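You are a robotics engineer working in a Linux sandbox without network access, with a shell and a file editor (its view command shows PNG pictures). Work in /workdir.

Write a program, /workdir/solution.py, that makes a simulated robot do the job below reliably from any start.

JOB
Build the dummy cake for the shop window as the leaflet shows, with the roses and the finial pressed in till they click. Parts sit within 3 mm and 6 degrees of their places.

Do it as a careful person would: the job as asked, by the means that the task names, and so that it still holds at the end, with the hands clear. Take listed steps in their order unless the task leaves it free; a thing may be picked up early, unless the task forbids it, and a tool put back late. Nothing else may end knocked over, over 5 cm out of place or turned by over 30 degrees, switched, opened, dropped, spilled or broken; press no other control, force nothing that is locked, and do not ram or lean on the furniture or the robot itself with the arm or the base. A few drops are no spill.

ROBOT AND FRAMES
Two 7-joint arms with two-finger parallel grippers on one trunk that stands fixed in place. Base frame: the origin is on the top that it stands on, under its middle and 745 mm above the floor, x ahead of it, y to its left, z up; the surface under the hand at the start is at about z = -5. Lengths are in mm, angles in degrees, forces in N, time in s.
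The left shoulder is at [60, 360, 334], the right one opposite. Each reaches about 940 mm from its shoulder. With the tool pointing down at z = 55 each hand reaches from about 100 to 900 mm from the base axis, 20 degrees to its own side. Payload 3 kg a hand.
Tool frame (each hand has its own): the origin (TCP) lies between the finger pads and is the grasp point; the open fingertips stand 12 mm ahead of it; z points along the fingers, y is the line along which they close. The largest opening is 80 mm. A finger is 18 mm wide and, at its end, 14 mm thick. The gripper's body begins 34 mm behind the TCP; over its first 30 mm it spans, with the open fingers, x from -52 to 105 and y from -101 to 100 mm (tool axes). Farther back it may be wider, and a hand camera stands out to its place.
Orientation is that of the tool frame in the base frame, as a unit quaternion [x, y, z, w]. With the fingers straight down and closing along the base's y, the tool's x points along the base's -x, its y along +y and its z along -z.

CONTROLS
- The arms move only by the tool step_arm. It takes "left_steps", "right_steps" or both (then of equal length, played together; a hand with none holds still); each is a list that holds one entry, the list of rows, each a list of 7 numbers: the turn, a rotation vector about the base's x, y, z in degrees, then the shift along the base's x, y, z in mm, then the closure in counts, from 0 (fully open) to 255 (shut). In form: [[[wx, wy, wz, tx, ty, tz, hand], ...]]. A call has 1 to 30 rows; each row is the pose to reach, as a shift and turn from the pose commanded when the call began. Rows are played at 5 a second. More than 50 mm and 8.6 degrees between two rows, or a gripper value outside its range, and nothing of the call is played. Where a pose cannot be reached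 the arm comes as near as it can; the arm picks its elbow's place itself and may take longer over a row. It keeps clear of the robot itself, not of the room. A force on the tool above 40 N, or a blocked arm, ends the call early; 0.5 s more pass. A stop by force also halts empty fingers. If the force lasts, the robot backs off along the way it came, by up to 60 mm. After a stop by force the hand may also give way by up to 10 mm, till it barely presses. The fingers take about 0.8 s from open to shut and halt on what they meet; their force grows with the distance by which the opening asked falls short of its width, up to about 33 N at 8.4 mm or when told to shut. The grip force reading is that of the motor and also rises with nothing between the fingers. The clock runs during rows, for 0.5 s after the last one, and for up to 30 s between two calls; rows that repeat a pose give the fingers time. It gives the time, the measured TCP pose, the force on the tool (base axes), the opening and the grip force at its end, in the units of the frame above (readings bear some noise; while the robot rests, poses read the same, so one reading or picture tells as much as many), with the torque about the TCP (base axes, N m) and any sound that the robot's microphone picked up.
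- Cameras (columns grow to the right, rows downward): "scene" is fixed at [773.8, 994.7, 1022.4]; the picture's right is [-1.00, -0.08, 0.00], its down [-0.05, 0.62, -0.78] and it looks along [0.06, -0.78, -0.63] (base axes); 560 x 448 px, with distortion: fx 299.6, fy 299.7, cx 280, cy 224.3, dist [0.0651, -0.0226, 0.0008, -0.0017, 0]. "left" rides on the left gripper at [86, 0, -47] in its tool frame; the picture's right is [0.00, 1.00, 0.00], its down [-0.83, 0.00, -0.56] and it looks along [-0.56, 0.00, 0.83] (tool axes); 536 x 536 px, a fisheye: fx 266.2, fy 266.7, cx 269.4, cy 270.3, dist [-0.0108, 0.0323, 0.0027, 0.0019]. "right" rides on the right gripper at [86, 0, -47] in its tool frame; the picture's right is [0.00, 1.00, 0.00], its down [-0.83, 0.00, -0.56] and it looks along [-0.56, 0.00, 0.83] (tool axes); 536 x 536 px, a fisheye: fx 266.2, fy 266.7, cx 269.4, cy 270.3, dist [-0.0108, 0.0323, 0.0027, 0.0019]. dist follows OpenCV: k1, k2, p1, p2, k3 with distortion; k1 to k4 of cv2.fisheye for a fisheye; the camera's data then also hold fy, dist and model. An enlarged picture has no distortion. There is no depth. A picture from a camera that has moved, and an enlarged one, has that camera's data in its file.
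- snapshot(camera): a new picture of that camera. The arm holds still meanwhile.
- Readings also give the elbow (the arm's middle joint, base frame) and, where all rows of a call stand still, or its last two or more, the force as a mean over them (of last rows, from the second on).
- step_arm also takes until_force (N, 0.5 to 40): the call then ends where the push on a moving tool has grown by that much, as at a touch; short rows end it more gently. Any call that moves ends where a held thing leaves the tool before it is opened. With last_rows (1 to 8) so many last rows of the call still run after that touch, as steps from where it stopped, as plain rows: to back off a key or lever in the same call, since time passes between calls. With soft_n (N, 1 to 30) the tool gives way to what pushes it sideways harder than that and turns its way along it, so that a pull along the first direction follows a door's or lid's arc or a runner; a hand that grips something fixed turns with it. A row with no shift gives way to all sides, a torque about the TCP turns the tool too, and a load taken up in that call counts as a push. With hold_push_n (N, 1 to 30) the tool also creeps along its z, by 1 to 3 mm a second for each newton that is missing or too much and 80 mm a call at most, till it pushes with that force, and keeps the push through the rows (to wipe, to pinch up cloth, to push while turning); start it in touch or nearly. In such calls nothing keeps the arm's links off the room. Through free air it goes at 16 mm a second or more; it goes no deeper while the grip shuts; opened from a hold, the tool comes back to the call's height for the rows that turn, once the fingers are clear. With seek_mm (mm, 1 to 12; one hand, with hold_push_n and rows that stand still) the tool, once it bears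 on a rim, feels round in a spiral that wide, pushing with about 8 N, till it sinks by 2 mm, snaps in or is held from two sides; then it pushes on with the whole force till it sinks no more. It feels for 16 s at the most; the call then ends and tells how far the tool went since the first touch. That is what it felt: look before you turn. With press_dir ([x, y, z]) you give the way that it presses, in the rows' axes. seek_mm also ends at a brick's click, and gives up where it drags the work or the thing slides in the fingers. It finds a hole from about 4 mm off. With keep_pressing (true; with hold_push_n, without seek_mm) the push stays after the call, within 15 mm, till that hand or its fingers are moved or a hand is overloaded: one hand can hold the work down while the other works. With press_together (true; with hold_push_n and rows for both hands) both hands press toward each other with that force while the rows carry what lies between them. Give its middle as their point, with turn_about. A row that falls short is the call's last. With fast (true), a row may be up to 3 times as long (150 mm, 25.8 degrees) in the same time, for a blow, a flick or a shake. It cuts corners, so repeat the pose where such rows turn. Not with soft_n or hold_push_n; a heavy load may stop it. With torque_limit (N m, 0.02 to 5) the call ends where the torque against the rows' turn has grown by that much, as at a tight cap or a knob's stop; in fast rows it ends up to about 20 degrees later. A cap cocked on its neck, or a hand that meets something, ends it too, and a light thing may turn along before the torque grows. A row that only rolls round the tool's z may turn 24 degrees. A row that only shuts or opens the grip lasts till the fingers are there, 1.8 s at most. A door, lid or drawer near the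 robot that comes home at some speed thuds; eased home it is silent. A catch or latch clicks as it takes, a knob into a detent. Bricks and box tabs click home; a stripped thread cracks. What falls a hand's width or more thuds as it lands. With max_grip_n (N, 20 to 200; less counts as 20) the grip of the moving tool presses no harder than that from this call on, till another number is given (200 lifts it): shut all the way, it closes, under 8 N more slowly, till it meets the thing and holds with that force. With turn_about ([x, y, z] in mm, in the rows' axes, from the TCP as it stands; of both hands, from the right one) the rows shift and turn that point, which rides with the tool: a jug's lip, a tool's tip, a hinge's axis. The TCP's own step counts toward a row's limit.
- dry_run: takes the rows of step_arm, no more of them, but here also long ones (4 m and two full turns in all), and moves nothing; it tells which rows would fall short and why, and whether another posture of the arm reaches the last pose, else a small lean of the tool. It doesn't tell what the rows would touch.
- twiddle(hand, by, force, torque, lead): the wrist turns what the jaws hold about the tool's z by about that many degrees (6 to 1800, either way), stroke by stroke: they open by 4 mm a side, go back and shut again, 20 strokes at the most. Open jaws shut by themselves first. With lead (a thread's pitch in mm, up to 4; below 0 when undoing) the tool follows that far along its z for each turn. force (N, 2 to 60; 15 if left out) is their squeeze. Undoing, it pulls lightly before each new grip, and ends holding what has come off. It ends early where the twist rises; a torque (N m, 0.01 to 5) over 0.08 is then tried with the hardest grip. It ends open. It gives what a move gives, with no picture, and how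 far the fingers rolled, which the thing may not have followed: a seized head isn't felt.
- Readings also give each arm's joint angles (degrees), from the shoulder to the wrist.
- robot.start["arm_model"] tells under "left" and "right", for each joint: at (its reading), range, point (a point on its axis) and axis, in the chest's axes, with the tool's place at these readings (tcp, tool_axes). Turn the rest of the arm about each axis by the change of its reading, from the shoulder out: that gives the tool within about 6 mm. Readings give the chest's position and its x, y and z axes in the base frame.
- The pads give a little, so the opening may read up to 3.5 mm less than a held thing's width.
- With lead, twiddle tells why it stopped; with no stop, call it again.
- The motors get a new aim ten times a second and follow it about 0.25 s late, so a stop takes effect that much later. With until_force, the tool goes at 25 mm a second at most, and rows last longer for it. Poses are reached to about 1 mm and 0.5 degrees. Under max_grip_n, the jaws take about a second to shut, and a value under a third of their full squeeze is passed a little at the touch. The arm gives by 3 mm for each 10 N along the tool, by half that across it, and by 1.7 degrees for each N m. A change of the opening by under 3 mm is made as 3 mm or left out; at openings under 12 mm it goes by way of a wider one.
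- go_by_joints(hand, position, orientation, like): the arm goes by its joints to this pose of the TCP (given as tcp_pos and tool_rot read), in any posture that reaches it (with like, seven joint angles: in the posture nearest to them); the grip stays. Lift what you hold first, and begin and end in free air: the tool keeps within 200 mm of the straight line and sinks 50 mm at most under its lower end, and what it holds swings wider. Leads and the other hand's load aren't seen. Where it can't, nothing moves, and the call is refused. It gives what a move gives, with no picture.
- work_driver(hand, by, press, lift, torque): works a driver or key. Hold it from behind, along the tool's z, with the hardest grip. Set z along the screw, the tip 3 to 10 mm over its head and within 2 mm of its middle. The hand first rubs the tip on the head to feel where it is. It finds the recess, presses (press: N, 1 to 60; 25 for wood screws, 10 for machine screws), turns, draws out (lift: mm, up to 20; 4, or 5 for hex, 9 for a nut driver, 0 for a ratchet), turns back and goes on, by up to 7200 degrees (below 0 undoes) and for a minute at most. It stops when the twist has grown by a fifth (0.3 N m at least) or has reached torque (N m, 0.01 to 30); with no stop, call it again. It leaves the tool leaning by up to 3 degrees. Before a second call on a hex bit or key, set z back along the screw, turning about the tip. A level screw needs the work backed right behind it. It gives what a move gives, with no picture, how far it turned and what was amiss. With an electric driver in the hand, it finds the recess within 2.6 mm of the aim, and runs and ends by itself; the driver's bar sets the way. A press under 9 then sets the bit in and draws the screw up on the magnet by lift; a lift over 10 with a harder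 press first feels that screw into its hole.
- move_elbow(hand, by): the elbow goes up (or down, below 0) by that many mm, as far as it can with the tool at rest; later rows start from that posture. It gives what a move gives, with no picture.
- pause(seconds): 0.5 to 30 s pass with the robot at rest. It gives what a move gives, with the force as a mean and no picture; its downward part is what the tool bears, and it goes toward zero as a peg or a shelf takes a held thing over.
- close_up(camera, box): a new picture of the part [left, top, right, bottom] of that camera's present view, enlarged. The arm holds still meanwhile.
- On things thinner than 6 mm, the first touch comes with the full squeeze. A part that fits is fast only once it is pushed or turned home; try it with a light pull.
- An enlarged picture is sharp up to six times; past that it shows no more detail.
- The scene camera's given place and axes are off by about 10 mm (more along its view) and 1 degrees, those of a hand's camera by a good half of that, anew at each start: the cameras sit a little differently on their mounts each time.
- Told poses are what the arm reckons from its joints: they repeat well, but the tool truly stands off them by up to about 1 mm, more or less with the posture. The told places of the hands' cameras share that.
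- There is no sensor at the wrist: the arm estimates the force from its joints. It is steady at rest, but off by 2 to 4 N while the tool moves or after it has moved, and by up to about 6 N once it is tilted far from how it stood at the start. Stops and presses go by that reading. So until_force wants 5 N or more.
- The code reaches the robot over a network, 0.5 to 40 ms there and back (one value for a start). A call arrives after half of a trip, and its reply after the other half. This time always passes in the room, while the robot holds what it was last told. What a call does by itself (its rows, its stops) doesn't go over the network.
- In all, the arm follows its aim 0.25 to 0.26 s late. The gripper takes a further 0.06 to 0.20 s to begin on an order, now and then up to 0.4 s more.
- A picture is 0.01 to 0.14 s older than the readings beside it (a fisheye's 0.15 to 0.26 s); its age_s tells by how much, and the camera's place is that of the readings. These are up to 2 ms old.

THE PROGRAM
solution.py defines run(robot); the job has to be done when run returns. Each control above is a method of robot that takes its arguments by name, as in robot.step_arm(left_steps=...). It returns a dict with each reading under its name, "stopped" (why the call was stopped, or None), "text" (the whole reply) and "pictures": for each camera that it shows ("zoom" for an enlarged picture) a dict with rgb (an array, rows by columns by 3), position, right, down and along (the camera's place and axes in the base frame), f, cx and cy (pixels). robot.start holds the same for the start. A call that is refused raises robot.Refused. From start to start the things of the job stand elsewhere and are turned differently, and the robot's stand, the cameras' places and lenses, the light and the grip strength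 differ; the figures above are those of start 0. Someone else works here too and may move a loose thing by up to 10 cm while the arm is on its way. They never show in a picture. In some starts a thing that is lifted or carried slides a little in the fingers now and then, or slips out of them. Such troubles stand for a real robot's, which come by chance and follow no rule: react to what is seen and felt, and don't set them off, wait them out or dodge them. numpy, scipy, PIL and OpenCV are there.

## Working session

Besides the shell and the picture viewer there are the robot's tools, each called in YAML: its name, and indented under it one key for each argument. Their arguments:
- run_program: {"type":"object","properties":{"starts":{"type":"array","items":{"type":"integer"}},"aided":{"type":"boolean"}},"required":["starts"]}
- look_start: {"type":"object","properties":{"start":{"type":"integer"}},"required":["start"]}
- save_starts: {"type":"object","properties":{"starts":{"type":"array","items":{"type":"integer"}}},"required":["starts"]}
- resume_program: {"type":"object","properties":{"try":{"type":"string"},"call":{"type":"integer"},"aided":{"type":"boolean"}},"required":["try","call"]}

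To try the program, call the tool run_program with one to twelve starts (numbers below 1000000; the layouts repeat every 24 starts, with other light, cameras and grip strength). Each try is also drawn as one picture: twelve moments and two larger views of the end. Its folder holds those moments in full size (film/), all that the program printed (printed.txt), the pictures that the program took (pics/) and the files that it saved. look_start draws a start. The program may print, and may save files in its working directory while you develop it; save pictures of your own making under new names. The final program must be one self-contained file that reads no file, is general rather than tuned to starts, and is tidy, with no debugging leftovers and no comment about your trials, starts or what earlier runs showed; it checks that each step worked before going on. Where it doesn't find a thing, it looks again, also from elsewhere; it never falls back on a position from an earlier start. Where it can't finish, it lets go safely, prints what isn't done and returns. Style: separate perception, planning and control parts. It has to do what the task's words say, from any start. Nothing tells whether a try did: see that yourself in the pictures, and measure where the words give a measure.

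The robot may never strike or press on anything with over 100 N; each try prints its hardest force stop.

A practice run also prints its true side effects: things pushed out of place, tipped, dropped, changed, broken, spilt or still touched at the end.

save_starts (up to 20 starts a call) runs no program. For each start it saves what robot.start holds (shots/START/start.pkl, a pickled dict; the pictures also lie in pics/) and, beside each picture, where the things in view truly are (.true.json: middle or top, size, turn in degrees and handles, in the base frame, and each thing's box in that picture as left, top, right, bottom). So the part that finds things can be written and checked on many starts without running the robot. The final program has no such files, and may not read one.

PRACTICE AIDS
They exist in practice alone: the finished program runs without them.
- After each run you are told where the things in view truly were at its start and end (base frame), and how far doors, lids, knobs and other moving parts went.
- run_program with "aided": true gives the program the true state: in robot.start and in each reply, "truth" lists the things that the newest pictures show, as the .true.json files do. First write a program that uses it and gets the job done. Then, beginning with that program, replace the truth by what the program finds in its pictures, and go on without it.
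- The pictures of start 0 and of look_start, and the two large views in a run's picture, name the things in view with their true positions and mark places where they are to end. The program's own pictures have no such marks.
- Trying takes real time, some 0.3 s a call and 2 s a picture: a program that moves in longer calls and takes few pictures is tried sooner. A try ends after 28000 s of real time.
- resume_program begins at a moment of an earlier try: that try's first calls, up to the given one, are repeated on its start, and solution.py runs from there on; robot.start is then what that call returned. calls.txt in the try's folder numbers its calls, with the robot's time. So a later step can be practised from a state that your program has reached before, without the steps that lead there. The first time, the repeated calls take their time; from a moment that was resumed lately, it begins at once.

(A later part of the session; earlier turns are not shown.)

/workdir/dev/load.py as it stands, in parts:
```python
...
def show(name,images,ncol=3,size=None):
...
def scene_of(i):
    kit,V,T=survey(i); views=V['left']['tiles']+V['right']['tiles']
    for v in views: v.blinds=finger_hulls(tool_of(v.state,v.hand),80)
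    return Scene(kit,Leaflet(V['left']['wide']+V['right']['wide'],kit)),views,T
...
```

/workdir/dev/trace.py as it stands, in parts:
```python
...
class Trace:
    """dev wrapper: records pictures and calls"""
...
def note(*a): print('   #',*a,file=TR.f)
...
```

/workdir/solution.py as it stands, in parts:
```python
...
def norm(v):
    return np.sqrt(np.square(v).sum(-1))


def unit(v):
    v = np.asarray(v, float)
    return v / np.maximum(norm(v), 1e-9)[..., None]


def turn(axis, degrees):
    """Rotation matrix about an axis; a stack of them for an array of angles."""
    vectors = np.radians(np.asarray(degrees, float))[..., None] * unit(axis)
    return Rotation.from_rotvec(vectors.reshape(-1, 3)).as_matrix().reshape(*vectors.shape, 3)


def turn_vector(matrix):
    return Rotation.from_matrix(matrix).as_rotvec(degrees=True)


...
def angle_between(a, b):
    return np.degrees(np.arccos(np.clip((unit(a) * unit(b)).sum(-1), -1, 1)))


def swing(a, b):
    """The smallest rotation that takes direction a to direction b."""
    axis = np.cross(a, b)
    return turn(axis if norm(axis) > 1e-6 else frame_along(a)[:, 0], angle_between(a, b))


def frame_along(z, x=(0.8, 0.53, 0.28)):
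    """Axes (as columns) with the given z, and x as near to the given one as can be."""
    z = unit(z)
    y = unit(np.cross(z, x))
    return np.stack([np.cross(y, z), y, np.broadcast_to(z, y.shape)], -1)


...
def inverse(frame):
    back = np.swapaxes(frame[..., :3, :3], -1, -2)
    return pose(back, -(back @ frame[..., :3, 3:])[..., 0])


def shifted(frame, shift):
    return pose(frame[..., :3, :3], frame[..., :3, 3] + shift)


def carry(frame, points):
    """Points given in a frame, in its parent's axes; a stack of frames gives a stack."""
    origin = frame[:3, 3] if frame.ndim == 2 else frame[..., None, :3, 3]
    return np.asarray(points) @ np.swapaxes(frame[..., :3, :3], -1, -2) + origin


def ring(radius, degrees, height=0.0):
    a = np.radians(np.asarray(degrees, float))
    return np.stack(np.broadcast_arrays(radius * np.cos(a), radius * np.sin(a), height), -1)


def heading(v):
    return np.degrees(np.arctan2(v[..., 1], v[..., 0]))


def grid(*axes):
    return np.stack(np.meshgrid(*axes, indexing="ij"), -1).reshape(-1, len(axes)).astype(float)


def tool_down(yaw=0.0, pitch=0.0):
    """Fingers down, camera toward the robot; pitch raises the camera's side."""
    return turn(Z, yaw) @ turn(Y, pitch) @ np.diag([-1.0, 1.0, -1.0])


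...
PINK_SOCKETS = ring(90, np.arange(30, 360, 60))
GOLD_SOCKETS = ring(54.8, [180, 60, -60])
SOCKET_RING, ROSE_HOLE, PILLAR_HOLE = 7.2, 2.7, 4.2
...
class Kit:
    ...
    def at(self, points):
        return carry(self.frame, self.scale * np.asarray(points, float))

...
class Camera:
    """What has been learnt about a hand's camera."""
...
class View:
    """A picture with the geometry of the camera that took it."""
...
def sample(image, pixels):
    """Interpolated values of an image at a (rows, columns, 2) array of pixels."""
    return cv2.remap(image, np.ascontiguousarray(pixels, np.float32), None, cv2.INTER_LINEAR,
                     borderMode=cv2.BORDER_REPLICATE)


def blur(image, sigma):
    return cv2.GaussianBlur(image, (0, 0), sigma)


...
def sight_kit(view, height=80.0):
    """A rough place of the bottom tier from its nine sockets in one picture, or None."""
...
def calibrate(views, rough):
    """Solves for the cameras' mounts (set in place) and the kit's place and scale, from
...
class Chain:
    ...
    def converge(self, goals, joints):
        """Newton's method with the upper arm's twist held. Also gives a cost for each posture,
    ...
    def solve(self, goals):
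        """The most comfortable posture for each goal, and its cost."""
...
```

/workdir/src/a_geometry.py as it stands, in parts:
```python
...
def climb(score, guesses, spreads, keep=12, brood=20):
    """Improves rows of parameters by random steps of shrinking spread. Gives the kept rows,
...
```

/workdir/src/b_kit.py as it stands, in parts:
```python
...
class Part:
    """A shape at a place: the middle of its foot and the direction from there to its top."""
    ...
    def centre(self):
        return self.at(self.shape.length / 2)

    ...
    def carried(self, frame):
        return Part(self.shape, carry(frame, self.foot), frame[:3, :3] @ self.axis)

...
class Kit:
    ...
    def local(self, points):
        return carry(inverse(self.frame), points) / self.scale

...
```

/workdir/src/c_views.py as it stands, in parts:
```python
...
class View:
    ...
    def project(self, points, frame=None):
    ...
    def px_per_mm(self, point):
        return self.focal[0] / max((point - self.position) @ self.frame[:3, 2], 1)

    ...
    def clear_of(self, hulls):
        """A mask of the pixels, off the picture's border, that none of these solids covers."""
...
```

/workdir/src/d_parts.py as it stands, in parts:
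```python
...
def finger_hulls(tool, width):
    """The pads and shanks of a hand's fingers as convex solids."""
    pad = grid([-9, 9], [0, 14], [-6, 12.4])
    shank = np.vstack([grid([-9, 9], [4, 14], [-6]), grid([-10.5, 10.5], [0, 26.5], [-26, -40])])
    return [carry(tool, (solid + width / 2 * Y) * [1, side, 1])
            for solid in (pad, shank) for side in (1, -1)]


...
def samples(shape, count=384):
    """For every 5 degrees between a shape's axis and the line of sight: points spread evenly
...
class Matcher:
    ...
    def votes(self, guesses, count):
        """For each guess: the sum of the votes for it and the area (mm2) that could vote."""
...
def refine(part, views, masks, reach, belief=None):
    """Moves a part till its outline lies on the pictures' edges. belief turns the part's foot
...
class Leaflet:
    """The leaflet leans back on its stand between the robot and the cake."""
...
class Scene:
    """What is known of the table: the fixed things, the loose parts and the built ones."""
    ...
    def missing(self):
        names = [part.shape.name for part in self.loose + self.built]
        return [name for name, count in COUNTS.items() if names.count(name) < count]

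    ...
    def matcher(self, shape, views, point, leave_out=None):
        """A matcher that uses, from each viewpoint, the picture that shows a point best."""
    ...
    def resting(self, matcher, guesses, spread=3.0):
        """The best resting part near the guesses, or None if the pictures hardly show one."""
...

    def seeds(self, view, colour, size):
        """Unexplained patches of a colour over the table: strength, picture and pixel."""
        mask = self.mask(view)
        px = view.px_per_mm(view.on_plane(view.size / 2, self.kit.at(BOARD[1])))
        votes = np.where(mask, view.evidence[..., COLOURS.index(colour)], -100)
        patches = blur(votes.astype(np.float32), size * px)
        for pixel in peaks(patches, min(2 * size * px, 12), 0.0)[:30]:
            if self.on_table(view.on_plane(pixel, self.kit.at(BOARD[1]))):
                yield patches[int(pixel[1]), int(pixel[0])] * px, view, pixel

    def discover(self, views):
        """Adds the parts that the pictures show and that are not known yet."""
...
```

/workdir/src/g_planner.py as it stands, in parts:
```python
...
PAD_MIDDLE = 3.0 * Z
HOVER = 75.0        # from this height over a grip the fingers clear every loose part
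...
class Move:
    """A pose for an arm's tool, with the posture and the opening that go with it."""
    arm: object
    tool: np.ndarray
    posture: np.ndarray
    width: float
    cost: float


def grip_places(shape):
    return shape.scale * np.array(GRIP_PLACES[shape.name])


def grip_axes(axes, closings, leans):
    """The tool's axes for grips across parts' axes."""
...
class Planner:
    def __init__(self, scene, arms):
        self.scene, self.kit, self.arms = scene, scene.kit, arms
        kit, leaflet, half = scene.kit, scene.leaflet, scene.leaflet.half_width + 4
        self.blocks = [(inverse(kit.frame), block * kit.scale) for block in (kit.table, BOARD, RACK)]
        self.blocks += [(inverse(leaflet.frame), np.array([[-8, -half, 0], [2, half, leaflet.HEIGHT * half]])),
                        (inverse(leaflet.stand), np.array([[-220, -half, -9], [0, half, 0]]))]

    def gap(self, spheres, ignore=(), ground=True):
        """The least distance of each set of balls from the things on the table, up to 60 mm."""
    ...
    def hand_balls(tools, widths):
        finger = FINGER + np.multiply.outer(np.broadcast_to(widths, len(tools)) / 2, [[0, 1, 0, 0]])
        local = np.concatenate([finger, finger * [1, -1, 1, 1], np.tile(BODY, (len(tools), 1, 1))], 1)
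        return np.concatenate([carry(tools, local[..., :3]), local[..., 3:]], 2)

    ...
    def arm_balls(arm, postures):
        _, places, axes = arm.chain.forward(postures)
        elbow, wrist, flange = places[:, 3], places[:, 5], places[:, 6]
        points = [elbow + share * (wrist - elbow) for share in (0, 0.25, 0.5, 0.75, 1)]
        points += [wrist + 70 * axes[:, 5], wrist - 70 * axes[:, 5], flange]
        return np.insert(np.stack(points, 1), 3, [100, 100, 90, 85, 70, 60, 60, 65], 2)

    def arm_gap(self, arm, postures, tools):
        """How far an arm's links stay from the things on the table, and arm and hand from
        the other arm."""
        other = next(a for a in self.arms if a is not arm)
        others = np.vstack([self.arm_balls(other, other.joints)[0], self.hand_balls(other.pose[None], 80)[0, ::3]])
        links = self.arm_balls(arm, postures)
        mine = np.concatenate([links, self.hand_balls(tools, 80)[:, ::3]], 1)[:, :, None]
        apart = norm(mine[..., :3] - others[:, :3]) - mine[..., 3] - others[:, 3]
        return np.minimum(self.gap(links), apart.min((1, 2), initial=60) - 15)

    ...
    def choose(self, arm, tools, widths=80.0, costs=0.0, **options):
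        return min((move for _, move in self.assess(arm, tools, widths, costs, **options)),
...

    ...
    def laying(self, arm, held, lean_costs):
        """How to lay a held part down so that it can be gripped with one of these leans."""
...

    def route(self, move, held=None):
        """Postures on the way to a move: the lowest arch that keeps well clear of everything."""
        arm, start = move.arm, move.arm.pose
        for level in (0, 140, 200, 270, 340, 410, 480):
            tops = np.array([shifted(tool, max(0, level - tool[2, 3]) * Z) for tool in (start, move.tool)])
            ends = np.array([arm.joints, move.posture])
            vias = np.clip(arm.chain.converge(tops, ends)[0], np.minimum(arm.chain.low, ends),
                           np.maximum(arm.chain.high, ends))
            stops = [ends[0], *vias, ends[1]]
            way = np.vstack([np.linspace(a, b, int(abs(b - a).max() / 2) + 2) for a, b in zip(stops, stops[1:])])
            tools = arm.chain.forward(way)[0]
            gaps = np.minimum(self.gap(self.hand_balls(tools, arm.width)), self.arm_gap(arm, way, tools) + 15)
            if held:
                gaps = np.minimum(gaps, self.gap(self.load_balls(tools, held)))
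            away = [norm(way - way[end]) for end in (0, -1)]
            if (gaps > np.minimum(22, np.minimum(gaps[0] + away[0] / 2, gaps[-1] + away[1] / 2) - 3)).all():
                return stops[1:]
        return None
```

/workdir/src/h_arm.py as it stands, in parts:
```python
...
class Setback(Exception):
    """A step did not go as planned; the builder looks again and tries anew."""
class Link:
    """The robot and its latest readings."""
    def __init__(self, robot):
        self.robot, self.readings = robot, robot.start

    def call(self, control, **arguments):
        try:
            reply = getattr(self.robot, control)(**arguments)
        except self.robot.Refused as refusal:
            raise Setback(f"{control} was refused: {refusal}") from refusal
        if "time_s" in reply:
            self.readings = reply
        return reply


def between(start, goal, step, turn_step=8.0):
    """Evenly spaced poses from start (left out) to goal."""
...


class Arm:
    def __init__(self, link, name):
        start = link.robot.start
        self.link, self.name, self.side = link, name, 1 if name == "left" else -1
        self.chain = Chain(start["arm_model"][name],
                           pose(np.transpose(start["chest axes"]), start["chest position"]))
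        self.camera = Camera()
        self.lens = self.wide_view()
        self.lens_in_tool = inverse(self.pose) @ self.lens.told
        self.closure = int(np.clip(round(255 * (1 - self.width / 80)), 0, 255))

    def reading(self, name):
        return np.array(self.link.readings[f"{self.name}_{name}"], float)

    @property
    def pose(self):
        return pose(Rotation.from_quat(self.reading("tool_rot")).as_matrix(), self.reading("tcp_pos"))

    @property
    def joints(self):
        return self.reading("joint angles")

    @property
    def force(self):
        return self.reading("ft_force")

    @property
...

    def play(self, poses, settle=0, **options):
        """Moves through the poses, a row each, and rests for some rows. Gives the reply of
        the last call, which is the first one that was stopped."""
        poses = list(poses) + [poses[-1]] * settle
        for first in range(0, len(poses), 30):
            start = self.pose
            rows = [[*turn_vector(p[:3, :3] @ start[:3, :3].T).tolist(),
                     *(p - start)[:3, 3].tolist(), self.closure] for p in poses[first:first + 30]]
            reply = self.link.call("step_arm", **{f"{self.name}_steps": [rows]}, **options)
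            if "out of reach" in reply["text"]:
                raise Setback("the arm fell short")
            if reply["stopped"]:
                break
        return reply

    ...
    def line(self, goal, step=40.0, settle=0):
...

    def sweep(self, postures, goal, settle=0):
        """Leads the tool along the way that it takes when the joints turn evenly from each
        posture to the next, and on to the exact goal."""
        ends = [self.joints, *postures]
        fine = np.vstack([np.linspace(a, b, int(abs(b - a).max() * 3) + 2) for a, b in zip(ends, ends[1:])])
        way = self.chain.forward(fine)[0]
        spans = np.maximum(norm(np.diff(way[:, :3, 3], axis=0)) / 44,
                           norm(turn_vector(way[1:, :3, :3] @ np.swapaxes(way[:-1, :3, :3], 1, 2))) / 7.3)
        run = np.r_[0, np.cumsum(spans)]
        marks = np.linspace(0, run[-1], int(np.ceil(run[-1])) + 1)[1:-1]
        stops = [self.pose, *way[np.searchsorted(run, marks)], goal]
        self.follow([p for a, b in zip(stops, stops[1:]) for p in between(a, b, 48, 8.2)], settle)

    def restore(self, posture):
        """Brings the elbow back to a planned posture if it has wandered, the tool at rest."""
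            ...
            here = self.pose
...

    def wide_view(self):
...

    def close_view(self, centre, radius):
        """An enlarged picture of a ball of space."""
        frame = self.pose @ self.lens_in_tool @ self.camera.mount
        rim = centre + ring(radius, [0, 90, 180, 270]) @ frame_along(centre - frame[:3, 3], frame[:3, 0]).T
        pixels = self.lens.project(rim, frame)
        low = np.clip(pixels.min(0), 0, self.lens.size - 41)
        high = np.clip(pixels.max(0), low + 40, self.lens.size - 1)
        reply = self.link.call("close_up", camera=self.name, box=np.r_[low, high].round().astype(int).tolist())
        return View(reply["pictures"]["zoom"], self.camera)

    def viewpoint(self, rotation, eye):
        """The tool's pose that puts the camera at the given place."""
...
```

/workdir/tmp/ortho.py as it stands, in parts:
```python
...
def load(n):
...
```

```bash
cd /workdir && cat dev/load.py dev/trace.py dev/e6.py tmp/plan.py; cat tmp/detall.sh; ls runs/011_start3 runs/011_start3/* | head -60
```

```text
# dev: load a traced run
import pickle, glob, sys, time, os
exec(''.join(open(f).read() for f in sorted(glob.glob('/workdir/src/[a-g]_*.py'))))
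np.set_printoptions(precision=2,suppress=True,linewidth=200)
def records(run):
    f=open(f'/workdir/runs/{run}/pics.pkl','rb'); start=pickle.load(f); out=[]
    while True:
        try: r=pickle.load(f)
        except Exception: break
        r['pic']['rgb']=cv2.imdecode(r['pic']['rgb'],-1); out.append(r)
    return start,out
def show(name,images,ncol=3,size=None):
    ims=[np.ascontiguousarray(i) for i in images]
    ims=[np.dstack([i]*3) if i.ndim==2 else i for i in ims]
    ims=[(np.clip(i,0,1)*255).astype(np.uint8) if i.dtype!=np.uint8 else i for i in ims]
    if size: ims=[cv2.resize(i,(size,int(round(size*i.shape[0]/i.shape[1]))),interpolation=cv2.INTER_AREA if size<i.shape[1] else cv2.INTER_LINEAR) for i in ims]
    h=max(i.shape[0] for i in ims); w=max(i.shape[1] for i in ims)
    out=np.zeros((h*((len(ims)+ncol-1)//ncol),w*ncol,3),np.uint8)
    for k,i in enumerate(ims): out[k//ncol*h:k//ncol*h+i.shape[0],k%ncol*w:k%ncol*w+i.shape[1]]=i
    cv2.imwrite(f'/workdir/tmp/{name}.png',out[...,::-1])
SURVEYS={i:f'{10 if i<3 else 11:03d}_start{i}' for i in range(14)}
def survey(i):
    run=SURVEYS.get(i,i); s,R=records(run); cams={'left':Camera(),'right':Camera()}
    V=[]
    for r in R:
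        v=View(r['pic'],cams[r['hand']]); v.hand=r['hand']; v.n=r['n']; v.state=r['state']; v.who=r['who']; V.append(v)
    out={}
    for h in cams:
        L=[v for v in V if v.hand==h][-16:]
        out[h]=dict(wide=[L[0],L[6]],cal=[L[1],L[7]]+L[12:],tiles=L[2:6]+L[8:12])
    f=f'/workdir/runs/{run}/kit.pkl'
    if not os.path.exists(f):
        kit=calibrate(out['right']['cal']+out['left']['cal'],sight_kit(V[2]))
        pickle.dump((kit.centre,kit.yaw,kit.scale,{h:(c.mount,c.white) for h,c in cams.items()}),open(f,'wb'))
    c,y,sc,m=pickle.load(open(f,'rb'))
    for h in cams: cams[h].mount,cams[h].white=m[h]
    return Kit(c,y,sc),out,R[4]['truth']
def ortho(v,kit,z,xr=(-300,260),yr=(-640,640),res=1.):
    g=grid(np.arange(*xr,res),np.arange(*yr,res),[z]).reshape(len(np.arange(*xr,res)),-1,3)
    px=v.project(kit.at(g)); im=sample(v.rgb,px); im[~v.inside(px)]=0; return im
def tool_of(st,h): return pose(Rotation.from_quat(st[h+'_tool_rot']).as_matrix(),st[h+'_tcp_pos'])
def draw(v,parts,im=None,z=1):
    im=cv2.resize(v.rgb,None,fx=z,fy=z) if im is None else im
    for p in parts:
        if not v.shows(p.centre,-60): continue
        for group in set(p.shape.colours):
            m=np.zeros(im.shape[:2],np.uint8)
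            for h,c in zip(p.hulls(),p.shape.colours):
                if c==group: cv2.fillConvexPoly(m,cv2.convexHull(np.clip((v.project(h)+.5)*z-.5,-9999,9999).round().astype(np.int32)),1)
            cv2.drawContours(im,cv2.findContours(m,cv2.RETR_LIST,1)[0],-1,[(0,0,255),(0,255,0),(255,0,255),(255,255,0),(0,255,255),(0,0,255),(255,0,0)][group],1)
    return im
NAMES={'middle cake tier':'middle tier','top cake tier':'top tier','cake pillar':'pillar','pink sugar rose':'pink rose','yellow sugar rose':'yellow rose'}
def compare(parts,T):
    left=list(parts); bad=[]; errs=[]
    for t in T:
        c=[p for p in left if p.shape.name==NAMES[t['name']]]
        p=min(c,key=lambda p:norm(p.centre-t['centre']),default=None)
        if p is None or norm(p.centre-t['centre'])>20: bad.append(('MISS',t['name'],t['centre'],t['tilt'])); continue
        left.remove(p); e=p.centre-t['centre']; dt=angle_between(p.axis,Z)-t['tilt']; errs.append(np.r_[e,dt])
        if norm(e)>3.5 or abs(dt)>10: bad.append((p.shape.name,t['centre'],e.round(1).tolist(),t['tilt'],round(float(dt)),round(float(getattr(p,'share',0)),2)))
    return bad,left,np.array(errs)
def paint(E,ch=(0,1,2,4)):
    E=E[...,list(ch)].astype(float); C=np.array([[1,1,1],[0,1,0],[1,.2,.8],[1,.8,0]])
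    return (((E.max(2)+1)/2)**1.5)[...,None]*C[E.argmax(2)]
def scene_of(i):
    kit,V,T=survey(i); views=V['left']['tiles']+V['right']['tiles']
    for v in views: v.blinds=finger_hulls(tool_of(v.state,v.hand),80)
    return Scene(kit,Leaflet(V['left']['wide']+V['right']['wide'],kit)),views,T
class FakeArm:
    def __init__(s,start,name):
        s.name=name; s.side=1 if name=='left' else -1; s.width=80
        s.chain=Chain(start["arm_model"][name],pose(np.transpose(start["chest axes"]),start["chest position"]))
        s.park()
    def park(s): s.pose=pose(tool_down(s.side*25),[420,s.side*530,380]); s.joints=s.chain.solve(s.pose)[0][0]
def lean_of(m,part): f=-m.tool[:3,:3].T@part.axis; return round(float(np.degrees(np.arctan2(f[2],f[0])))),round(float(np.degrees(np.arcsin(np.clip(f[1],-1,1)))))
import pickle, time, sys
class Trace:
    """dev wrapper: records pictures and calls"""
    def __init__(s,robot):
        s._r=robot; s.start=robot.start; s.Refused=robot.Refused; s.f=open('trace.txt','w',buffering=1); s.n=0; s.last=robot.start
        s.p=open('pics.pkl','wb'); pickle.dump({k:v for k,v in robot.start.items() if k!='pictures'},s.p)
        global TR; TR=s
    def __getattr__(s,name):
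        def call(**kw):
            s.n+=1; t=time.time()
            try: r=getattr(s._r,name)(**kw)
            except s.Refused as e: print(s.n,name,'REFUSED',e,file=s.f); raise
            h='left' if 'left_steps' in kw or 'left' in(kw.get('hand'),kw.get('camera')) else 'right'
            fr=sys._getframe(2); names=[]
            while fr and fr.f_code.co_name not in('run','build'): names.append(fr.f_code.co_name); fr=fr.f_back
            who='<'.join(n for n in names if n not in('play','follow','<listcomp>'))[:50]
            if 'time_s' in r:
                s.last=r
                extra=[l[:150] for l in r['text'].split('\n') if not l.startswith(('left_','right_','time_s','chest','stops so far')) and 'joints allow' not in l]
                opt={k:v for k,v in kw.items() if not k.endswith('steps') and k not in('hand','position','orientation','like')}
                print(s.n,r['time_s'],h[0],who,opt or '',r[h+'_tcp_pos'],'F',r[h+'_ft_force'],'w',r[h+'_gripper_width'],'q',[round(x) for x in r[h+'_joint angles']],extra or '',file=s.f)
            for c,p in r['pictures'].items():
                print(s.n,h[0],'pic',who,file=s.f)
                p['n']=s.n
                pickle.dump(dict(n=s.n,hand=h,who=who,pic={**p,'rgb':cv2.imencode('.png',p['rgb'])[1]},truth=r.get('truth'),state={k:v for k,v in s.last.items() if k.startswith(('left_','right_'))}),s.p); s.p.flush()
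            return r
        return call
def note(*a): print('   #',*a,file=TR.f)
np.set_printoptions(precision=2,suppress=True,linewidth=200)
def run(robot):
    link=Link(Trace(robot)); arms=[Arm(link,'right'),Arm(link,'left')]
    def go(a,T,settle=2):
        q,c=a.chain.solve(T)
        if np.isinf(c[0]): note('no ik',T[:3,3]); return False
        a.sweep([q[0]],T,settle); note('plan',q[0].round()); a.restore(q[0]); return True
    def park(a): go(a,pose(tool_down(a.side*25),[420,a.side*530,380]),0)
    park(arms[1])
    go(arms[0],pose(tool_down(0,20),[600,-140,380]))
    kit=sight_kit(arms[0].wide_view()); cal=[]
    for a in arms:
        az=heading(kit.centre-a.chain.shoulder)
        for eye in([0,380,350],[40,120,350]):
            for k in range(6):
                e=kit.at(np.array(eye)*[1,a.side,1])-ring(30*k,az)
                if go(a,a.viewpoint(tool_down(kit.yaw,18-3*k),e)): break
            a.wide_view(); cal.append(a.close_view(kit.centre,115))
            for x,y in product((-120,110),(135,390)): a.close_view(kit.at([x,y*a.side,-75]),165)
        for yaw,lx,ly in((70,-15,0),(0,20,-15),(-75,-20,10),(-155,0,0)):
            for out in range(0,50,10):
                Q=turn(Z,az)@turn(X,lx*a.side)@turn(Y,ly-out)@tool_down(yaw*a.side)
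                if go(a,a.viewpoint(Q,kit.centre-280*Q@unit([-.3,0,.95]))): break
            cal.append(a.close_view(kit.centre,115))
        park(a)
    kit=calibrate(cal,kit)
    note(kit.centre,kit.yaw,kit.scale,[a.camera for a in arms])
exec(open('/workdir/dev/load.py').read())
for i in map(int,sys.argv[1:]):
    sc,views,T=scene_of(i); kit=sc.kit
    start=pickle.load(open(f'/workdir/runs/{SURVEYS[i]}/pics.pkl','rb')); arms=[FakeArm(start,'left'),FakeArm(start,'right')]
    sc.loose=[Part(kit.shapes[n],f,a) for n,f,a in pickle.load(open(f'/workdir/tmp/parts{i}.pkl','rb'))]
    P=Planner(sc,arms); t0=time.time(); out=[]
    z1=49.6; z2=z1+52.6; z3=z2+49.6
    jobs=[('pink rose',p) for p in PINK_SOCKETS]+[('pillar',p) for p in GOLD_SOCKETS]+[('middle tier',z1*Z)]+[('yellow rose',p+z2*Z) for p in YELLOW_SOCKETS]+[('pillar',p+z2*Z) for p in UPPER_GOLD_SOCKETS]+[('top tier',z3*Z),('finial',(z3+46.9)*Z)]
    for name,p in jobs:
        sh=kit.shapes[name]; foot=kit.at(p)-(0 if sh.is_tier else sh.seat)*Z
        LC={a:({90:0} if sh.is_tier else P.lean_costs(a,sh,foot)) for a in arms}; best=None
        for part in sc.loose:
            if part.shape is sh:
                for a in arms:
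                    m=P.grip(a,part,LC[a],limit=best[0].cost if best else np.inf) if LC[a] else None
                    if m: best=(m,part)
        if not best: out.append(f'\n  FAIL {name} {[list(c) for c in LC.values()]} {[(kit.local(q.centre).round(),q.axis) for q in sc.loose if q.shape is sh][:1]}\n'); continue
        m,part=best; sc.loose.remove(part); txt=f'{name[:3]}:{m.arm.name[0]}{lean_of(m,part)[0]}'+(f's{lean_of(m,part)[1]}' if lean_of(m,part)[1] else '')+f'={m.cost:.0f}'
        held=part.carried(inverse(m.tool)); a=m.arm
        up=P.choose(a,shifted(m.tool,HOVER*Z)[None],rise=0)
        if not up or P.route(up) is None: txt+='NOROUTE'
        a.pose,a.joints,a.width=shifted(m.tool,HOVER*Z),up.posture if up else m.posture,m.width-9
        if not(lean_of(m,part)[0] in LC[a] and lean_of(m,part)[1]==0):
            l=P.laying(a,held,LC[a])
            if not l: txt+='NOLAY'
            else:
                if P.route(P.choose(a,shifted(l.tool,HOVER*Z)[None],rise=0),held) is None: txt+='NOROUTE2'
                q=held.carried(l.tool); q.axis=unit(q.axis*[1,1,0]); q.foot[2]=kit.ground(q.centre)+sh.radius; sc.loose.append(q); g=P.grip(a,q,LC[a]); sc.loose.remove(q); txt+=f'>{lean_of(g,q)[0]}={g.cost:.0f}' if g else 'NOREGRIP'
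        a.park(); out.append(txt); sc.built.append(Part(sh,foot,Z))
    print(i,'%.0fs'%(time.time()-t0),*out,flush=True)
export OMP_NUM_THREADS=1 OPENBLAS_NUM_THREADS=1; (python3 tmp/det.py 0 1 2 3 4 5 6 > tmp/o1.txt 2>&1 & python3 tmp/det.py 7 8 9 10 11 12 13 > tmp/o2.txt 2>&1; wait); cat tmp/o1.txt tmp/o2.txt | sed "s/\.0,/,/g; s/'//g"
runs/011_start3/calls.txt
runs/011_start3/film.png
runs/011_start3/kit.pkl
runs/011_start3/pics.pkl
runs/011_start3/printed.txt
runs/011_start3/solution.py
runs/011_start3/trace.txt

runs/011_start3:
calls.txt
film
film.png
kit.pkl
pics
pics.pkl
printed.txt
solution.py
trace.txt

runs/011_start3/film:
00_0s.png
01_7s.png
02_15s.png
03_15s.png
04_22s.png
05_29s.png
06_35s.png
07_40s.png
08_45s.png
09_45s.png
10_55s.png
11_57s.png

runs/011_start3/pics:
000_left.json
000_left.png
000_right.json
000_right.png
000_scene.json
000_scene.png
001_right.json
001_right.png
002_left.json
002_left.png
005_right.json
005_right.png
008_right.json
008_right.png
009_zoom.json
009_zoom.png
010_zoom.json
010_zoom.png
011_zoom.json
011_zoom.png
012_zoom.json
012_zoom.png
013_zoom.json
013_zoom.png
015_right.json
015_right.png
```

View /workdir/start0/pics/000_scene.png

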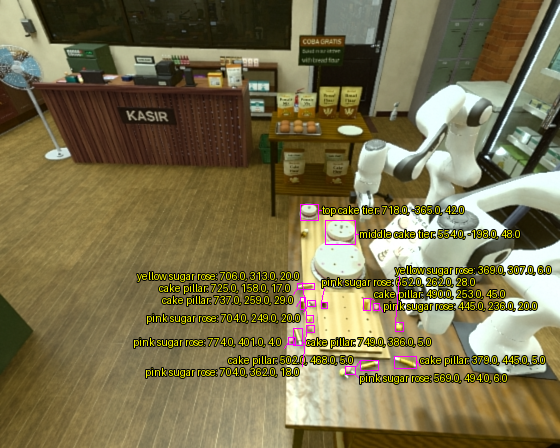

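View /workdir/start0/pics/000_left.png

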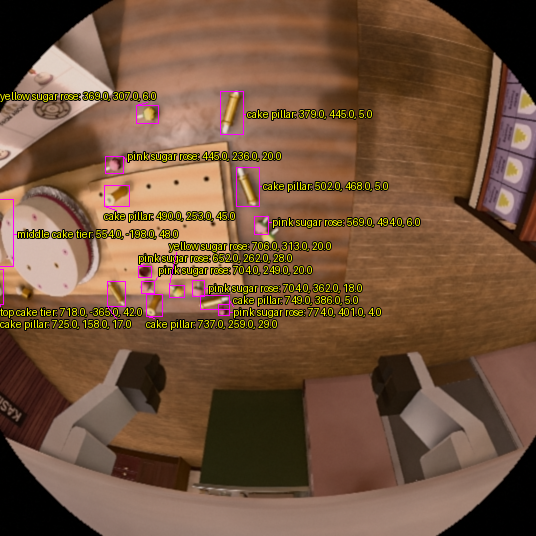

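```bash
cd /workdir && cat > tmp/hard.py <<'EOF'
exec(open('/workdir/dev/load.py').read())
ims=[]
for i,xy in [(2,(-182,385)),(4,(-59,423)),(6,(-161,127)),(8,(122,343)),(9,None),(6,None)]:
    sc,views,T=scene_of(i); kit=sc.kit
    parts=[Part(kit.shapes[n],f,a) for n,f,a in pickle.load(open(f'/workdir/tmp/parts{i}.pkl','rb'))]
    if xy is None: xy=[kit.local(p.centre)[:2] for p in parts if p.shape.is_rose and p.axis[2]<-.7 and abs(kit.local(p.centre)[1]-427)<8][0]
    c=kit.at([*xy,-78]); m=sc.matcher(kit.shapes['pillar'],views,c)
    for v in m.views[:2]:
        px=v.project(c); r=int(70*v.px_per_mm(c))
        ims.append(cv2.resize(cv2.getRectSubPix(v.rgb,(2*r,2*r),tuple(map(float,px))),(300,300)))
show('a',ims,4)
EOF
python3 tmp/hard.py
```

```text
(no output)
```

View /workdir/tmp/a.png

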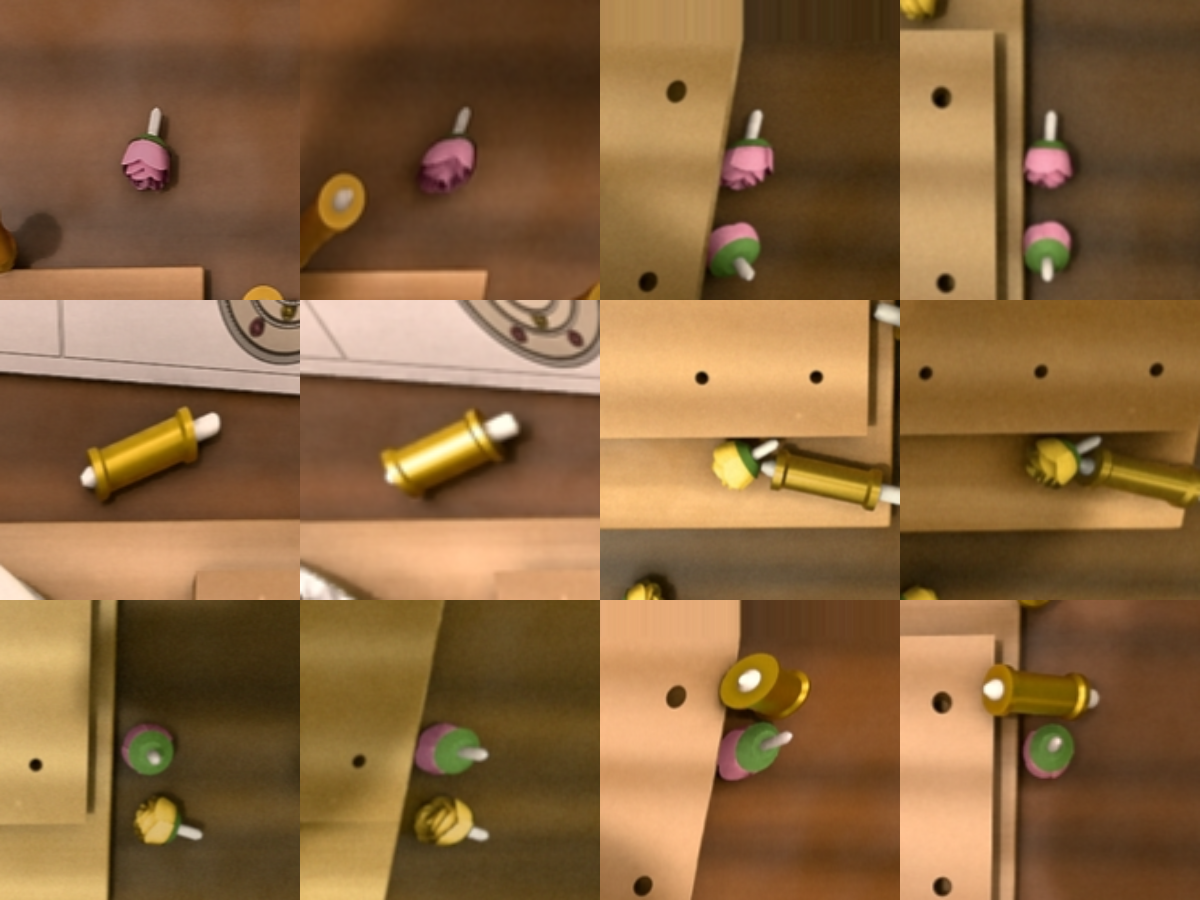

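```bash
cd /workdir && cat > src/e_checks.py <<'EOF'
# ======================================================================================
# Perception: held parts and their places
# ======================================================================================

def circle_points(centre, radii, eye):
    """Points on level circles and the directions across them, as seen from a viewpoint."""
    radii, angles = grid(radii, np.arange(0, 360, 6)).T
    points = centre + ring(radii, angles)
    return points, unit(np.cross(ring(1, angles + 90), points - eye))


def anchor(view, points, across, reach=3.0):
    """Shifts a picture's camera sideways till edges of known place show where they should.
    That takes the arm's own error out of what is measured near them."""
    axes = frame_along(points.mean(0) - view.position)[:, :2]
    image = blur(np.sqrt(view.rgb + np.float32(30)), max(0.7, 0.15 * view.px_per_mm(points[0])))

    def contrast(shifts, _):
        moved = points + (shifts @ axes.T)[:, None]
        inner, outer = (sample(image, view.project(moved + k * across)) for k in (-0.25, 0.25))
        return np.sqrt(norm(inner - outer)).mean(1) * (1 - 0.1 * (norm(shifts) / reach) ** 2)

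    steps = np.linspace(-reach, reach, 25)
    view.told = shifted(view.told, -axes @ climb(contrast, grid(steps, steps), [0.1, 0.05, 0.02])[0])


def fit_held(part, tool, views, doubt):
    """The place of a gripped part, which may have slid by some mm (doubt) and pivoted
    between the pads, and the share of its outline that the pictures bear out."""
    masks = [view.clear_of(view.blinds) for view in views]
    pads, closing = carry(tool, PAD_MIDDLE), tool[:3, 1]
    height = (pads - part.foot) @ part.axis

    def belief(new):
        return np.r_[(new.at(height) - part.at(height)) / doubt, (new.at(height) - pads) @ closing]

    pivots = [0] if doubt < 2 else [0, -12, 12]
    starts = [part.carried(pose(rotation, pads - rotation @ pads)) for rotation in turn(closing, pivots)]
    return max((refine(start, views, masks, doubt + 0.5, belief) for start in starts), key=lambda fit: fit[1])


EOF
python3 - <<'EOF'
import re
p='/workdir/src/d_parts.py'; s=open(p).read()
s=s.replace('''    def seeds(self, view, colour, size):''','''    def refit(self, part, views):
        """A known part as new pictures show it: itself if they do not show its place,
        None if it is gone."""
        matcher = self.matcher(part.shape, views, part.centre, leave_out=part)
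        guess = np.r_[part.centre, part.centre - part.foot][None]
        if matcher.votes(guess, 384)[1][0] < 0.4 * samples(part.shape)[3].mean():
            return part
        return self.resting(matcher, guess, spread=1.5)

    def update(self, views):
        """Brings the loose parts into line with new pictures."""
        for part in list(self.loose):
            new = self.refit(part, views)
            self.loose.remove(part)
            self.loose += [new] if new else []
        self.discover(views)

    def seeds(self, view, colour, size):''')
open(p,'w').write(s)
p='/workdir/src/g_planner.py'; s=open(p).read()
s=s.replace('''    cost: float


def grip_places''','''    cost: float

    def raised(self, height):
        tool = shifted(self.tool, height * Z)
        return replace(self, tool=tool, posture=self.arm.chain.converge(tool[None], self.posture[None])[0][0])


def grip_places''')
s=s.replace('''        other = next(a for a in self.arms if a is not arm)
        others = np.vstack([self.arm_balls(other, other.joints)[0], self.hand_balls(other.pose[None], 80)[0, ::3]])
''','''        other = arm.other
        others = np.vstack([self.arm_balls(other, other.joints)[0], self.hand_balls(other.pose[None], 80)[0, ::3]])
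''')
s=s.replace('''    def __init__(self, scene, arms):
        self.scene, self.kit, self.arms = scene, scene.kit, arms
''','''    def __init__(self, scene):
        self.scene, self.kit = scene, scene.kit
''')
s=s.replace('''    def route(self, move, held=None):''','''    def lookout(self, arm, targets, elevations=(18, 26, 34)):
        """A place beside the cake from which an arm's camera sees some points past the other
        hand, and across that hand's own line of sight."""
        azimuths, elevations, dips = grid(np.arange(45, 136, 15), elevations, [12, 28]).T
        eyes = self.kit.centre + ring(410, self.kit.yaw + arm.side * azimuths)
        eyes[:, 2] = targets[0][2] + norm((eyes - targets[0])[:, :2]) * np.tan(np.radians(elevations))
        tools = [arm.viewpoint(tool_down(heading(targets[0] - eye), elevation + dip - 56), eye)
                 for eye, elevation, dip in zip(eyes, elevations, dips)]
        tools = np.array(tools)
        sights = unit(eyes[:, None] - targets)
        points = (targets + np.geomspace(6, 250, 24)[:, None, None, None] * sights).swapaxes(0, 1).reshape(len(eyes), -1, 3)
        hand = self.hand_balls(arm.other.pose[None], arm.other.width)[0]
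        clear = np.minimum(self.gap(np.insert(points + 12 * Z, 3, 0, 2), ground=False),
                           (norm(points[:, :, None] - hand[:, :3]) - hand[:, 3]).min((1, 2)))
        along = abs(sights[:, 0] @ unit(arm.other.eye - targets[0]))
        costs = 12 * np.exp(-np.maximum(clear, -3) / 3) + 4 * along ** 4 + norm(eyes - arm.eye) / 400
        return self.choose(arm, tools, costs=costs, margin=25, rise=0)

    def route(self, move, held=None):''')
open(p,'w').write(s)
p='/workdir/src/h_arm.py'; s=open(p).read()
s=s.replace('''        self.camera = Camera()
''','''        self.camera, self.other = Camera(), None
        self.held = None        # the part between the fingers, in the tool's frame
''')
s=s.replace('''    def play(self, poses''','''    @property
    def eye(self):
        return carry(self.pose, self.lens_in_tool[:3, 3])

    def play(self, poses''')
s=s.replace('''    def sweep(self''','''    def feel(self, goal, force, step=2.0):
        """Creeps toward a goal. Tells whether a push of this force stopped it on the way."""
        return bool(self.play(between(self.pose, goal, step), until_force=force)["stopped"])

    def aim_fingers(self, width):
        """Sets the opening that the fingers take with the next move."""
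        self.closure = int(np.clip(round(255 * (1 - width / 80)), 0, 255))

    def fingers(self, width):
        self.aim_fingers(width)
        self.play([self.pose], settle=1)

    def sweep(self''')
s=s.replace("        self.closure = int(np.clip(round(255 * (1 - self.width / 80)), 0, 255))\n","        self.aim_fingers(self.width)\n")
s=s.replace('''        return View(reply["pictures"]["zoom"], self.camera)''','''        return View(reply["pictures"]["zoom"], self.camera,
                    [hull for arm in (self, self.other) for hull in finger_hulls(arm.pose, arm.width)])''')
s=s.replace('''        if "time_s" in reply:
            self.readings = reply
''','''        if "time_s" in reply:
            self.readings = reply
        self.clicks += "click" in reply["text"]
''').replace("self.robot, self.readings = robot, robot.start","self.robot, self.readings, self.clicks = robot, robot.start, 0")
open(p,'w').write(s)
EOF
cat > src/i_crew.py <<'EOF'
# ======================================================================================
# Control: moving about and looking
# ======================================================================================

def needed(result, what):
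    if result is None:
        raise Setback(what)
    return result


class Crew:
    """Both arms, and what they have found out about the table."""

    def __init__(self, robot):
        self.link = Link(robot)
        self.arms = right, left = [Arm(self.link, name) for name in ("right", "left")]
        right.other, left.other = left, right
        self.scene = self.planner = None

    @staticmethod
    def fly(arm, tools):
        """Takes an arm, high over the table, to the first of these poses that it reaches."""
        postures, costs = arm.chain.solve(np.array(tools))
        k = needed(next(iter(np.nonzero(np.isfinite(costs))[0]), None), "a viewpoint is out of reach")
        arm.sweep([postures[k]], tools[k], settle=2)
        arm.restore(postures[k])

    def park(self, arm):
        arm.aim_fingers(80)
        self.fly(arm, [pose(tool_down(arm.side * 25), [420, arm.side * 530, 380])])

    def go(self, move, settle=2):
        """Takes an arm and its load to a planned pose by a clear route."""
        arm = needed(move, "no clear pose").arm
        arm.sweep(needed(self.planner.route(move, arm.held), "no clear route"), move.tool, settle)
        arm.restore(move.posture)

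    def stand_by(self, arm):
        """Takes an empty hand out of the other's way."""
        self.go(self.planner.lookout(arm, self.scene.kit.centre[None], [30]), settle=0)

    def set_up(self):
        """Finds the kit, calibrates the hands' cameras on it and finds the loose parts."""
        right, left = self.arms
        self.park(left)
        self.fly(right, [pose(tool_down(0, 20), [600, -140, 380])])
        kit = needed(sight_kit(right.wide_view()), "the bottom tier is not in sight")
        wide, rings, tiles = [], [], []
        for arm in self.arms:
            bearing = heading(kit.centre - arm.chain.shoulder)
            for eye in kit.at(np.array([[0, 380, 350], [40, 120, 350]]) * [1, arm.side, 1]):
                self.fly(arm, [arm.viewpoint(tool_down(kit.yaw, 18 - 3 * k), eye - ring(30 * k, bearing))
                               for k in range(6)])
                wide.append(arm.wide_view())
                rings.append(arm.close_view(kit.centre, 115))
                tiles += [arm.close_view(middle, 165)
                          for middle in kit.at(grid([-120, 110], [135 * arm.side, 390 * arm.side], [-75]))]
            for yaw, roll, pitch in (70, -15, 0), (0, 20, -15), (-75, -20, 10), (-155, 0, 0):
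                rotations = (turn(Z, bearing) @ turn(X, roll * arm.side) @ turn(Y, pitch - np.arange(0, 50, 10))
                             @ tool_down(yaw * arm.side))
                self.fly(arm, [arm.viewpoint(r, kit.centre - r @ [-84, 0, 267]) for r in rotations])
                rings.append(arm.close_view(kit.centre, 115))
            self.park(arm)
        kit = needed(calibrate(rings, kit), "the pictures of the bottom tier do not agree")
        self.scene = Scene(kit, Leaflet(wide, kit))
        self.planner = Planner(self.scene)
        self.scene.update(tiles)

    def look_round(self, arm, point, radius=120):
        """Looks at the surroundings of a point from two sides."""
        views = []
        arm.aim_fingers(80)
        for _ in range(2):
            self.go(self.planner.overlook(arm, point, [view.position for view in views]))
            views.append(arm.close_view(point, radius))
        self.scene.update(views)


EOF
python3 - <<'EOF'
p='/workdir/src/g_planner.py'; s=open(p).read()
s=s.replace('''    def route(self, move, held=None):''','''    def overlook(self, arm, point, used):
        """A place from which an arm's camera looks down on a point, apart from those used."""
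        azimuths, yaws = grid(np.arange(0, 360, 45), np.arange(-135, 136, 45)).T
        sights = ring(0.37, azimuths, 0.93)
        eyes = point + 290 * sights
        tools = np.array([arm.viewpoint(tool_down(yaw, 15 + 15 * np.cos(np.radians(azimuth - yaw))), eye)
                          for azimuth, yaw, eye in zip(azimuths, yaws, eyes)])
        clear = self.gap(np.insert(point + sights[:, None] * np.arange(70, 290, 20)[:, None], 3, 0, 2))
        turns = norm(turn_vector(tools[:, :3, :3] @ arm.pose[:3, :3].T))
        costs = 6 * np.exp(-np.maximum(clear, -10) / 20) + turns / 60 + norm(eyes - arm.eye) / 300
        costs += sum(10 * np.exp(-(norm(eyes - eye) / 110) ** 2) for eye in used)
        return self.choose(arm, tools, costs=costs, margin=25, rise=0)

    def route(self, move, held=None):''')
open(p,'w').write(s)
EOF
cat > src/j_builder.py <<'EOF'
# ======================================================================================
# Control: the job
# ======================================================================================

class Builder(Crew):
    def take(self, part, move):
        """Picks up a loose part, after a last look at it, and sees how it lies in the hand."""
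        arm, scene = move.arm, self.scene
        arm.aim_fingers(80)
        self.go(move.raised(HOVER))
        seen = scene.refit(part, [arm.close_view(part.centre, part.shape.radius + 55)])
        note('take', part.shape.name, part.centre, part.axis, 'cost', round(move.cost, 1), seen and (seen.centre - part.centre, angle_between(seen.axis, part.axis).round(), round(getattr(seen, 'share', 0), 2)))
        sight = unit(part.centre - arm.eye)
        if seen is None or norm(seen.centre - part.centre) > 5 or angle_between(seen.axis, part.axis) > 20:
            self.look_round(arm, part.centre)
            raise Setback(f"a {part.shape.name} is not where it was")
        shift = np.cross(sight, np.cross(seen.centre - part.centre, sight))
        goal = shifted(move.tool, shift * [1, 1, 0])
        arm.fingers(move.width)
        arm.line(shifted(goal, 35 * Z), step=10)
        blocked = arm.feel(goal, 8, step=2.5) and arm.pose[2, 3] > goal[2, 3] + 3
        if not blocked:
            arm.fingers(0)
        held = part.carried(inverse(arm.pose) @ pose(position=shift))
        arm.line(shifted(goal, HOVER * Z), step=12, settle=2)
        if blocked or arm.width < 3:
            self.look_round(arm, part.centre)
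            raise Setback(f"the grip on a {part.shape.name} failed")
        scene.loose.remove(part)
        arm.held = held
        return self.see_held(arm, [arm.close_view(carry(arm.pose, held.centre), held.shape.length / 2 + 15)], 3)

    @staticmethod
    def see_held(arm, views, doubt):
        expected = arm.held.carried(arm.pose)
        seen, share = fit_held(expected, arm.pose, views, doubt)
        note('held', round(share, 2), 'foot', seen.foot, 'moved', seen.foot - expected.foot, 'axis', seen.axis, angle_between(seen.axis, expected.axis).round(1))
        keep('held', expected, seen, arm.pose, views)
        arm.held = seen.carried(inverse(arm.pose))
        return share

    def lay_down(self, arm, lean_costs):
        """Lays the held part on a free spot."""
        move = needed(self.planner.laying(arm, arm.held, lean_costs), "no place to lay a part")
        self.go(move.raised(HOVER), settle=0)
        arm.line(shifted(move.tool, 12 * Z), step=15)
        arm.feel(shifted(move.tool, -1.5 * Z), 6, step=1.5)
        part, arm.held = arm.held.carried(arm.pose), None
        arm.fingers(move.width)
        arm.line(shifted(move.tool, HOVER * Z), step=15)
        self.scene.loose.append(part)
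        self.look_round(arm, part.centre, 80)

    def fetch(self, shape, foot):
        """Gets a part into a hand such that the hand can stand it on a spot. Gives that move."""
        planner = self.planner
        lean_costs = {arm: planner.lean_costs(arm, shape, foot) for arm in self.arms}
        for _ in range(5):
            part, move = None, None
            for candidate, arm in product(self.scene.loose, self.arms[::-1]):
                if candidate.shape is shape and lean_costs[arm]:
                    grip = planner.grip(arm, candidate, lean_costs[arm], limit=move.cost if move else np.inf)
                    part, move = (candidate, grip) if grip else (part, move)
            arm = needed(move, f"no {shape.name} can be gripped").arm
            self.take(part, move)
            setting = planner.setting(arm, arm.held, foot)
            if setting:
                return setting
            self.lay_down(arm, lean_costs[arm])
        raise Setback(f"no good grip on a {shape.name}")

    def views_of(self, arm, socket, hole):
        views = [a.close_view(socket + 22 * Z, 36) for a in (arm, arm.other)]
        for view in views:
            before = view.position
            anchor(view, *circle_points(socket, self.scene.kit.scale * np.array([SOCKET_RING, hole]), view.position))
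            note('anchor', view.position - before)
        return views

    def plant(self, shape, socket):
        """Puts a rose or a pillar in a socket."""
        foot, hole = socket - shape.seat * Z, ROSE_HOLE if shape.is_rose else PILLAR_HOLE
        move = self.fetch(shape, foot)
        arm = move.arm
        self.go(move.raised(45), settle=0)
        arm.line(shifted(move.tool, (shape.seat + 10) * Z), step=8)
        self.go(self.planner.lookout(arm.other, socket + np.c_[[0, 8, 16]] * Z))
        for doubt in 3, 1.5:
            self.see_held(arm, self.views_of(arm, socket, hole), doubt)
            rotation = swing(arm.pose[:3, :3] @ arm.held.axis, Z) @ arm.pose[:3, :3]
            home = pose(rotation, foot - rotation @ arm.held.foot)
            arm.line(shifted(home, (shape.seat + 4) * Z), step=4, settle=2)
        note('home', home[:3, 3], 'tilt', angle_between(home[:3, 2], -Z).round())
        arm.feel(shifted(home, -3 * Z), 7, step=1.5)
        note('short by', (arm.pose - home)[:3, 3], arm.force)
        if shape.is_rose and arm.pose[2, 3] < home[2, 3] + 8:
            clicks = self.link.clicks
            for _ in range(8):
                if self.link.clicks > clicks or arm.force[2] > 27:
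                    break
                arm.play([shifted(arm.pose, -1.5 * Z)], settle=1)
                note('short by', (arm.pose - home)[:3, 3], arm.force)
        arm.held = None
        arm.fingers(move.width)
        arm.line(shifted(home, 45 * Z), step=8, settle=2)
        part = Part(shape, foot, Z)
        arm.fingers(80)
        views = self.views_of(arm, socket, hole)
        seen, share = refine(part, views, [view.clear_of(view.blinds) for view in views], 3)
        note('placed', round(share, 2), seen.foot - foot, seen.axis)
        keep('placed', part, seen, arm.pose, views)
        self.scene.built.append(part)
        self.stand_by(arm)


EOF
cat >> dev/trace.py <<'EOF'
def keep(tag,a,b,tool,views):
    with open('keep.pkl','ab') as f: pickle.dump(dict(tag=tag,n=TR.n,parts=[(p.shape.name,p.shape.scale,p.foot,p.axis) for p in(a,b)],tool=tool,views=[(v.n,v.told,v.camera.mount,v.camera.white,v.blinds) for v in views]),f)
_vi=View.__init__
def _init(s,picture,*a,**k): _vi(s,picture,*a,**k); s.n=picture.get('n')
View.__init__=_init
EOF
cat > dev/e7.py <<'EOF'
def run(robot):
    b=Builder(Trace(robot)); b.set_up(); kit=b.scene.kit
    note('kit',kit.centre,kit.yaw,kit.scale,len(b.scene.loose),b.scene.missing())
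    for name,p in [('pink rose',p) for p in PINK_SOCKETS[:2]]+[('pillar',GOLD_SOCKETS[0])]:
        try: b.plant(kit.shapes[name],kit.at(p))
        except Setback as e: print('setback',e); note('SETBACK',e)
    import resource; print('MB',resource.getrusage(0).ru_maxrss//1024,'cpu',time.process_time())
EOF
cat src/*.py dev/trace.py dev/e7.py > solution.py && python3 -c "import solution" && sed -i 's/arms=\[FakeArm(start,.left.),FakeArm(start,.right.)\]/&; arms[0].other,arms[1].other=arms[::-1]/; s/Planner(sc,arms)/Planner(sc)/' tmp/plan.py && python3 -c "
import json;print(json.load(open('runs/011_start3/pics/010_zoom.json')))"; file runs/011_start3/pics/010_zoom.png; df -h /workdir | tail -1; du -sh runs
```

```text
{'position': [559.0, -457.4, 413.7], 'right': [0.0293, 0.9995, -0.0069], 'down': [0.9612, -0.0263, 0.2746], 'along': [0.2742, -0.0146, -0.9615], 'f': 271.5, 'cx': -46.3, 'cy': 581.9, 'age_s': 0.191}
/dev/vda        252G  2.5G   79G   3% /
830M	runsbash: file: command not found
```

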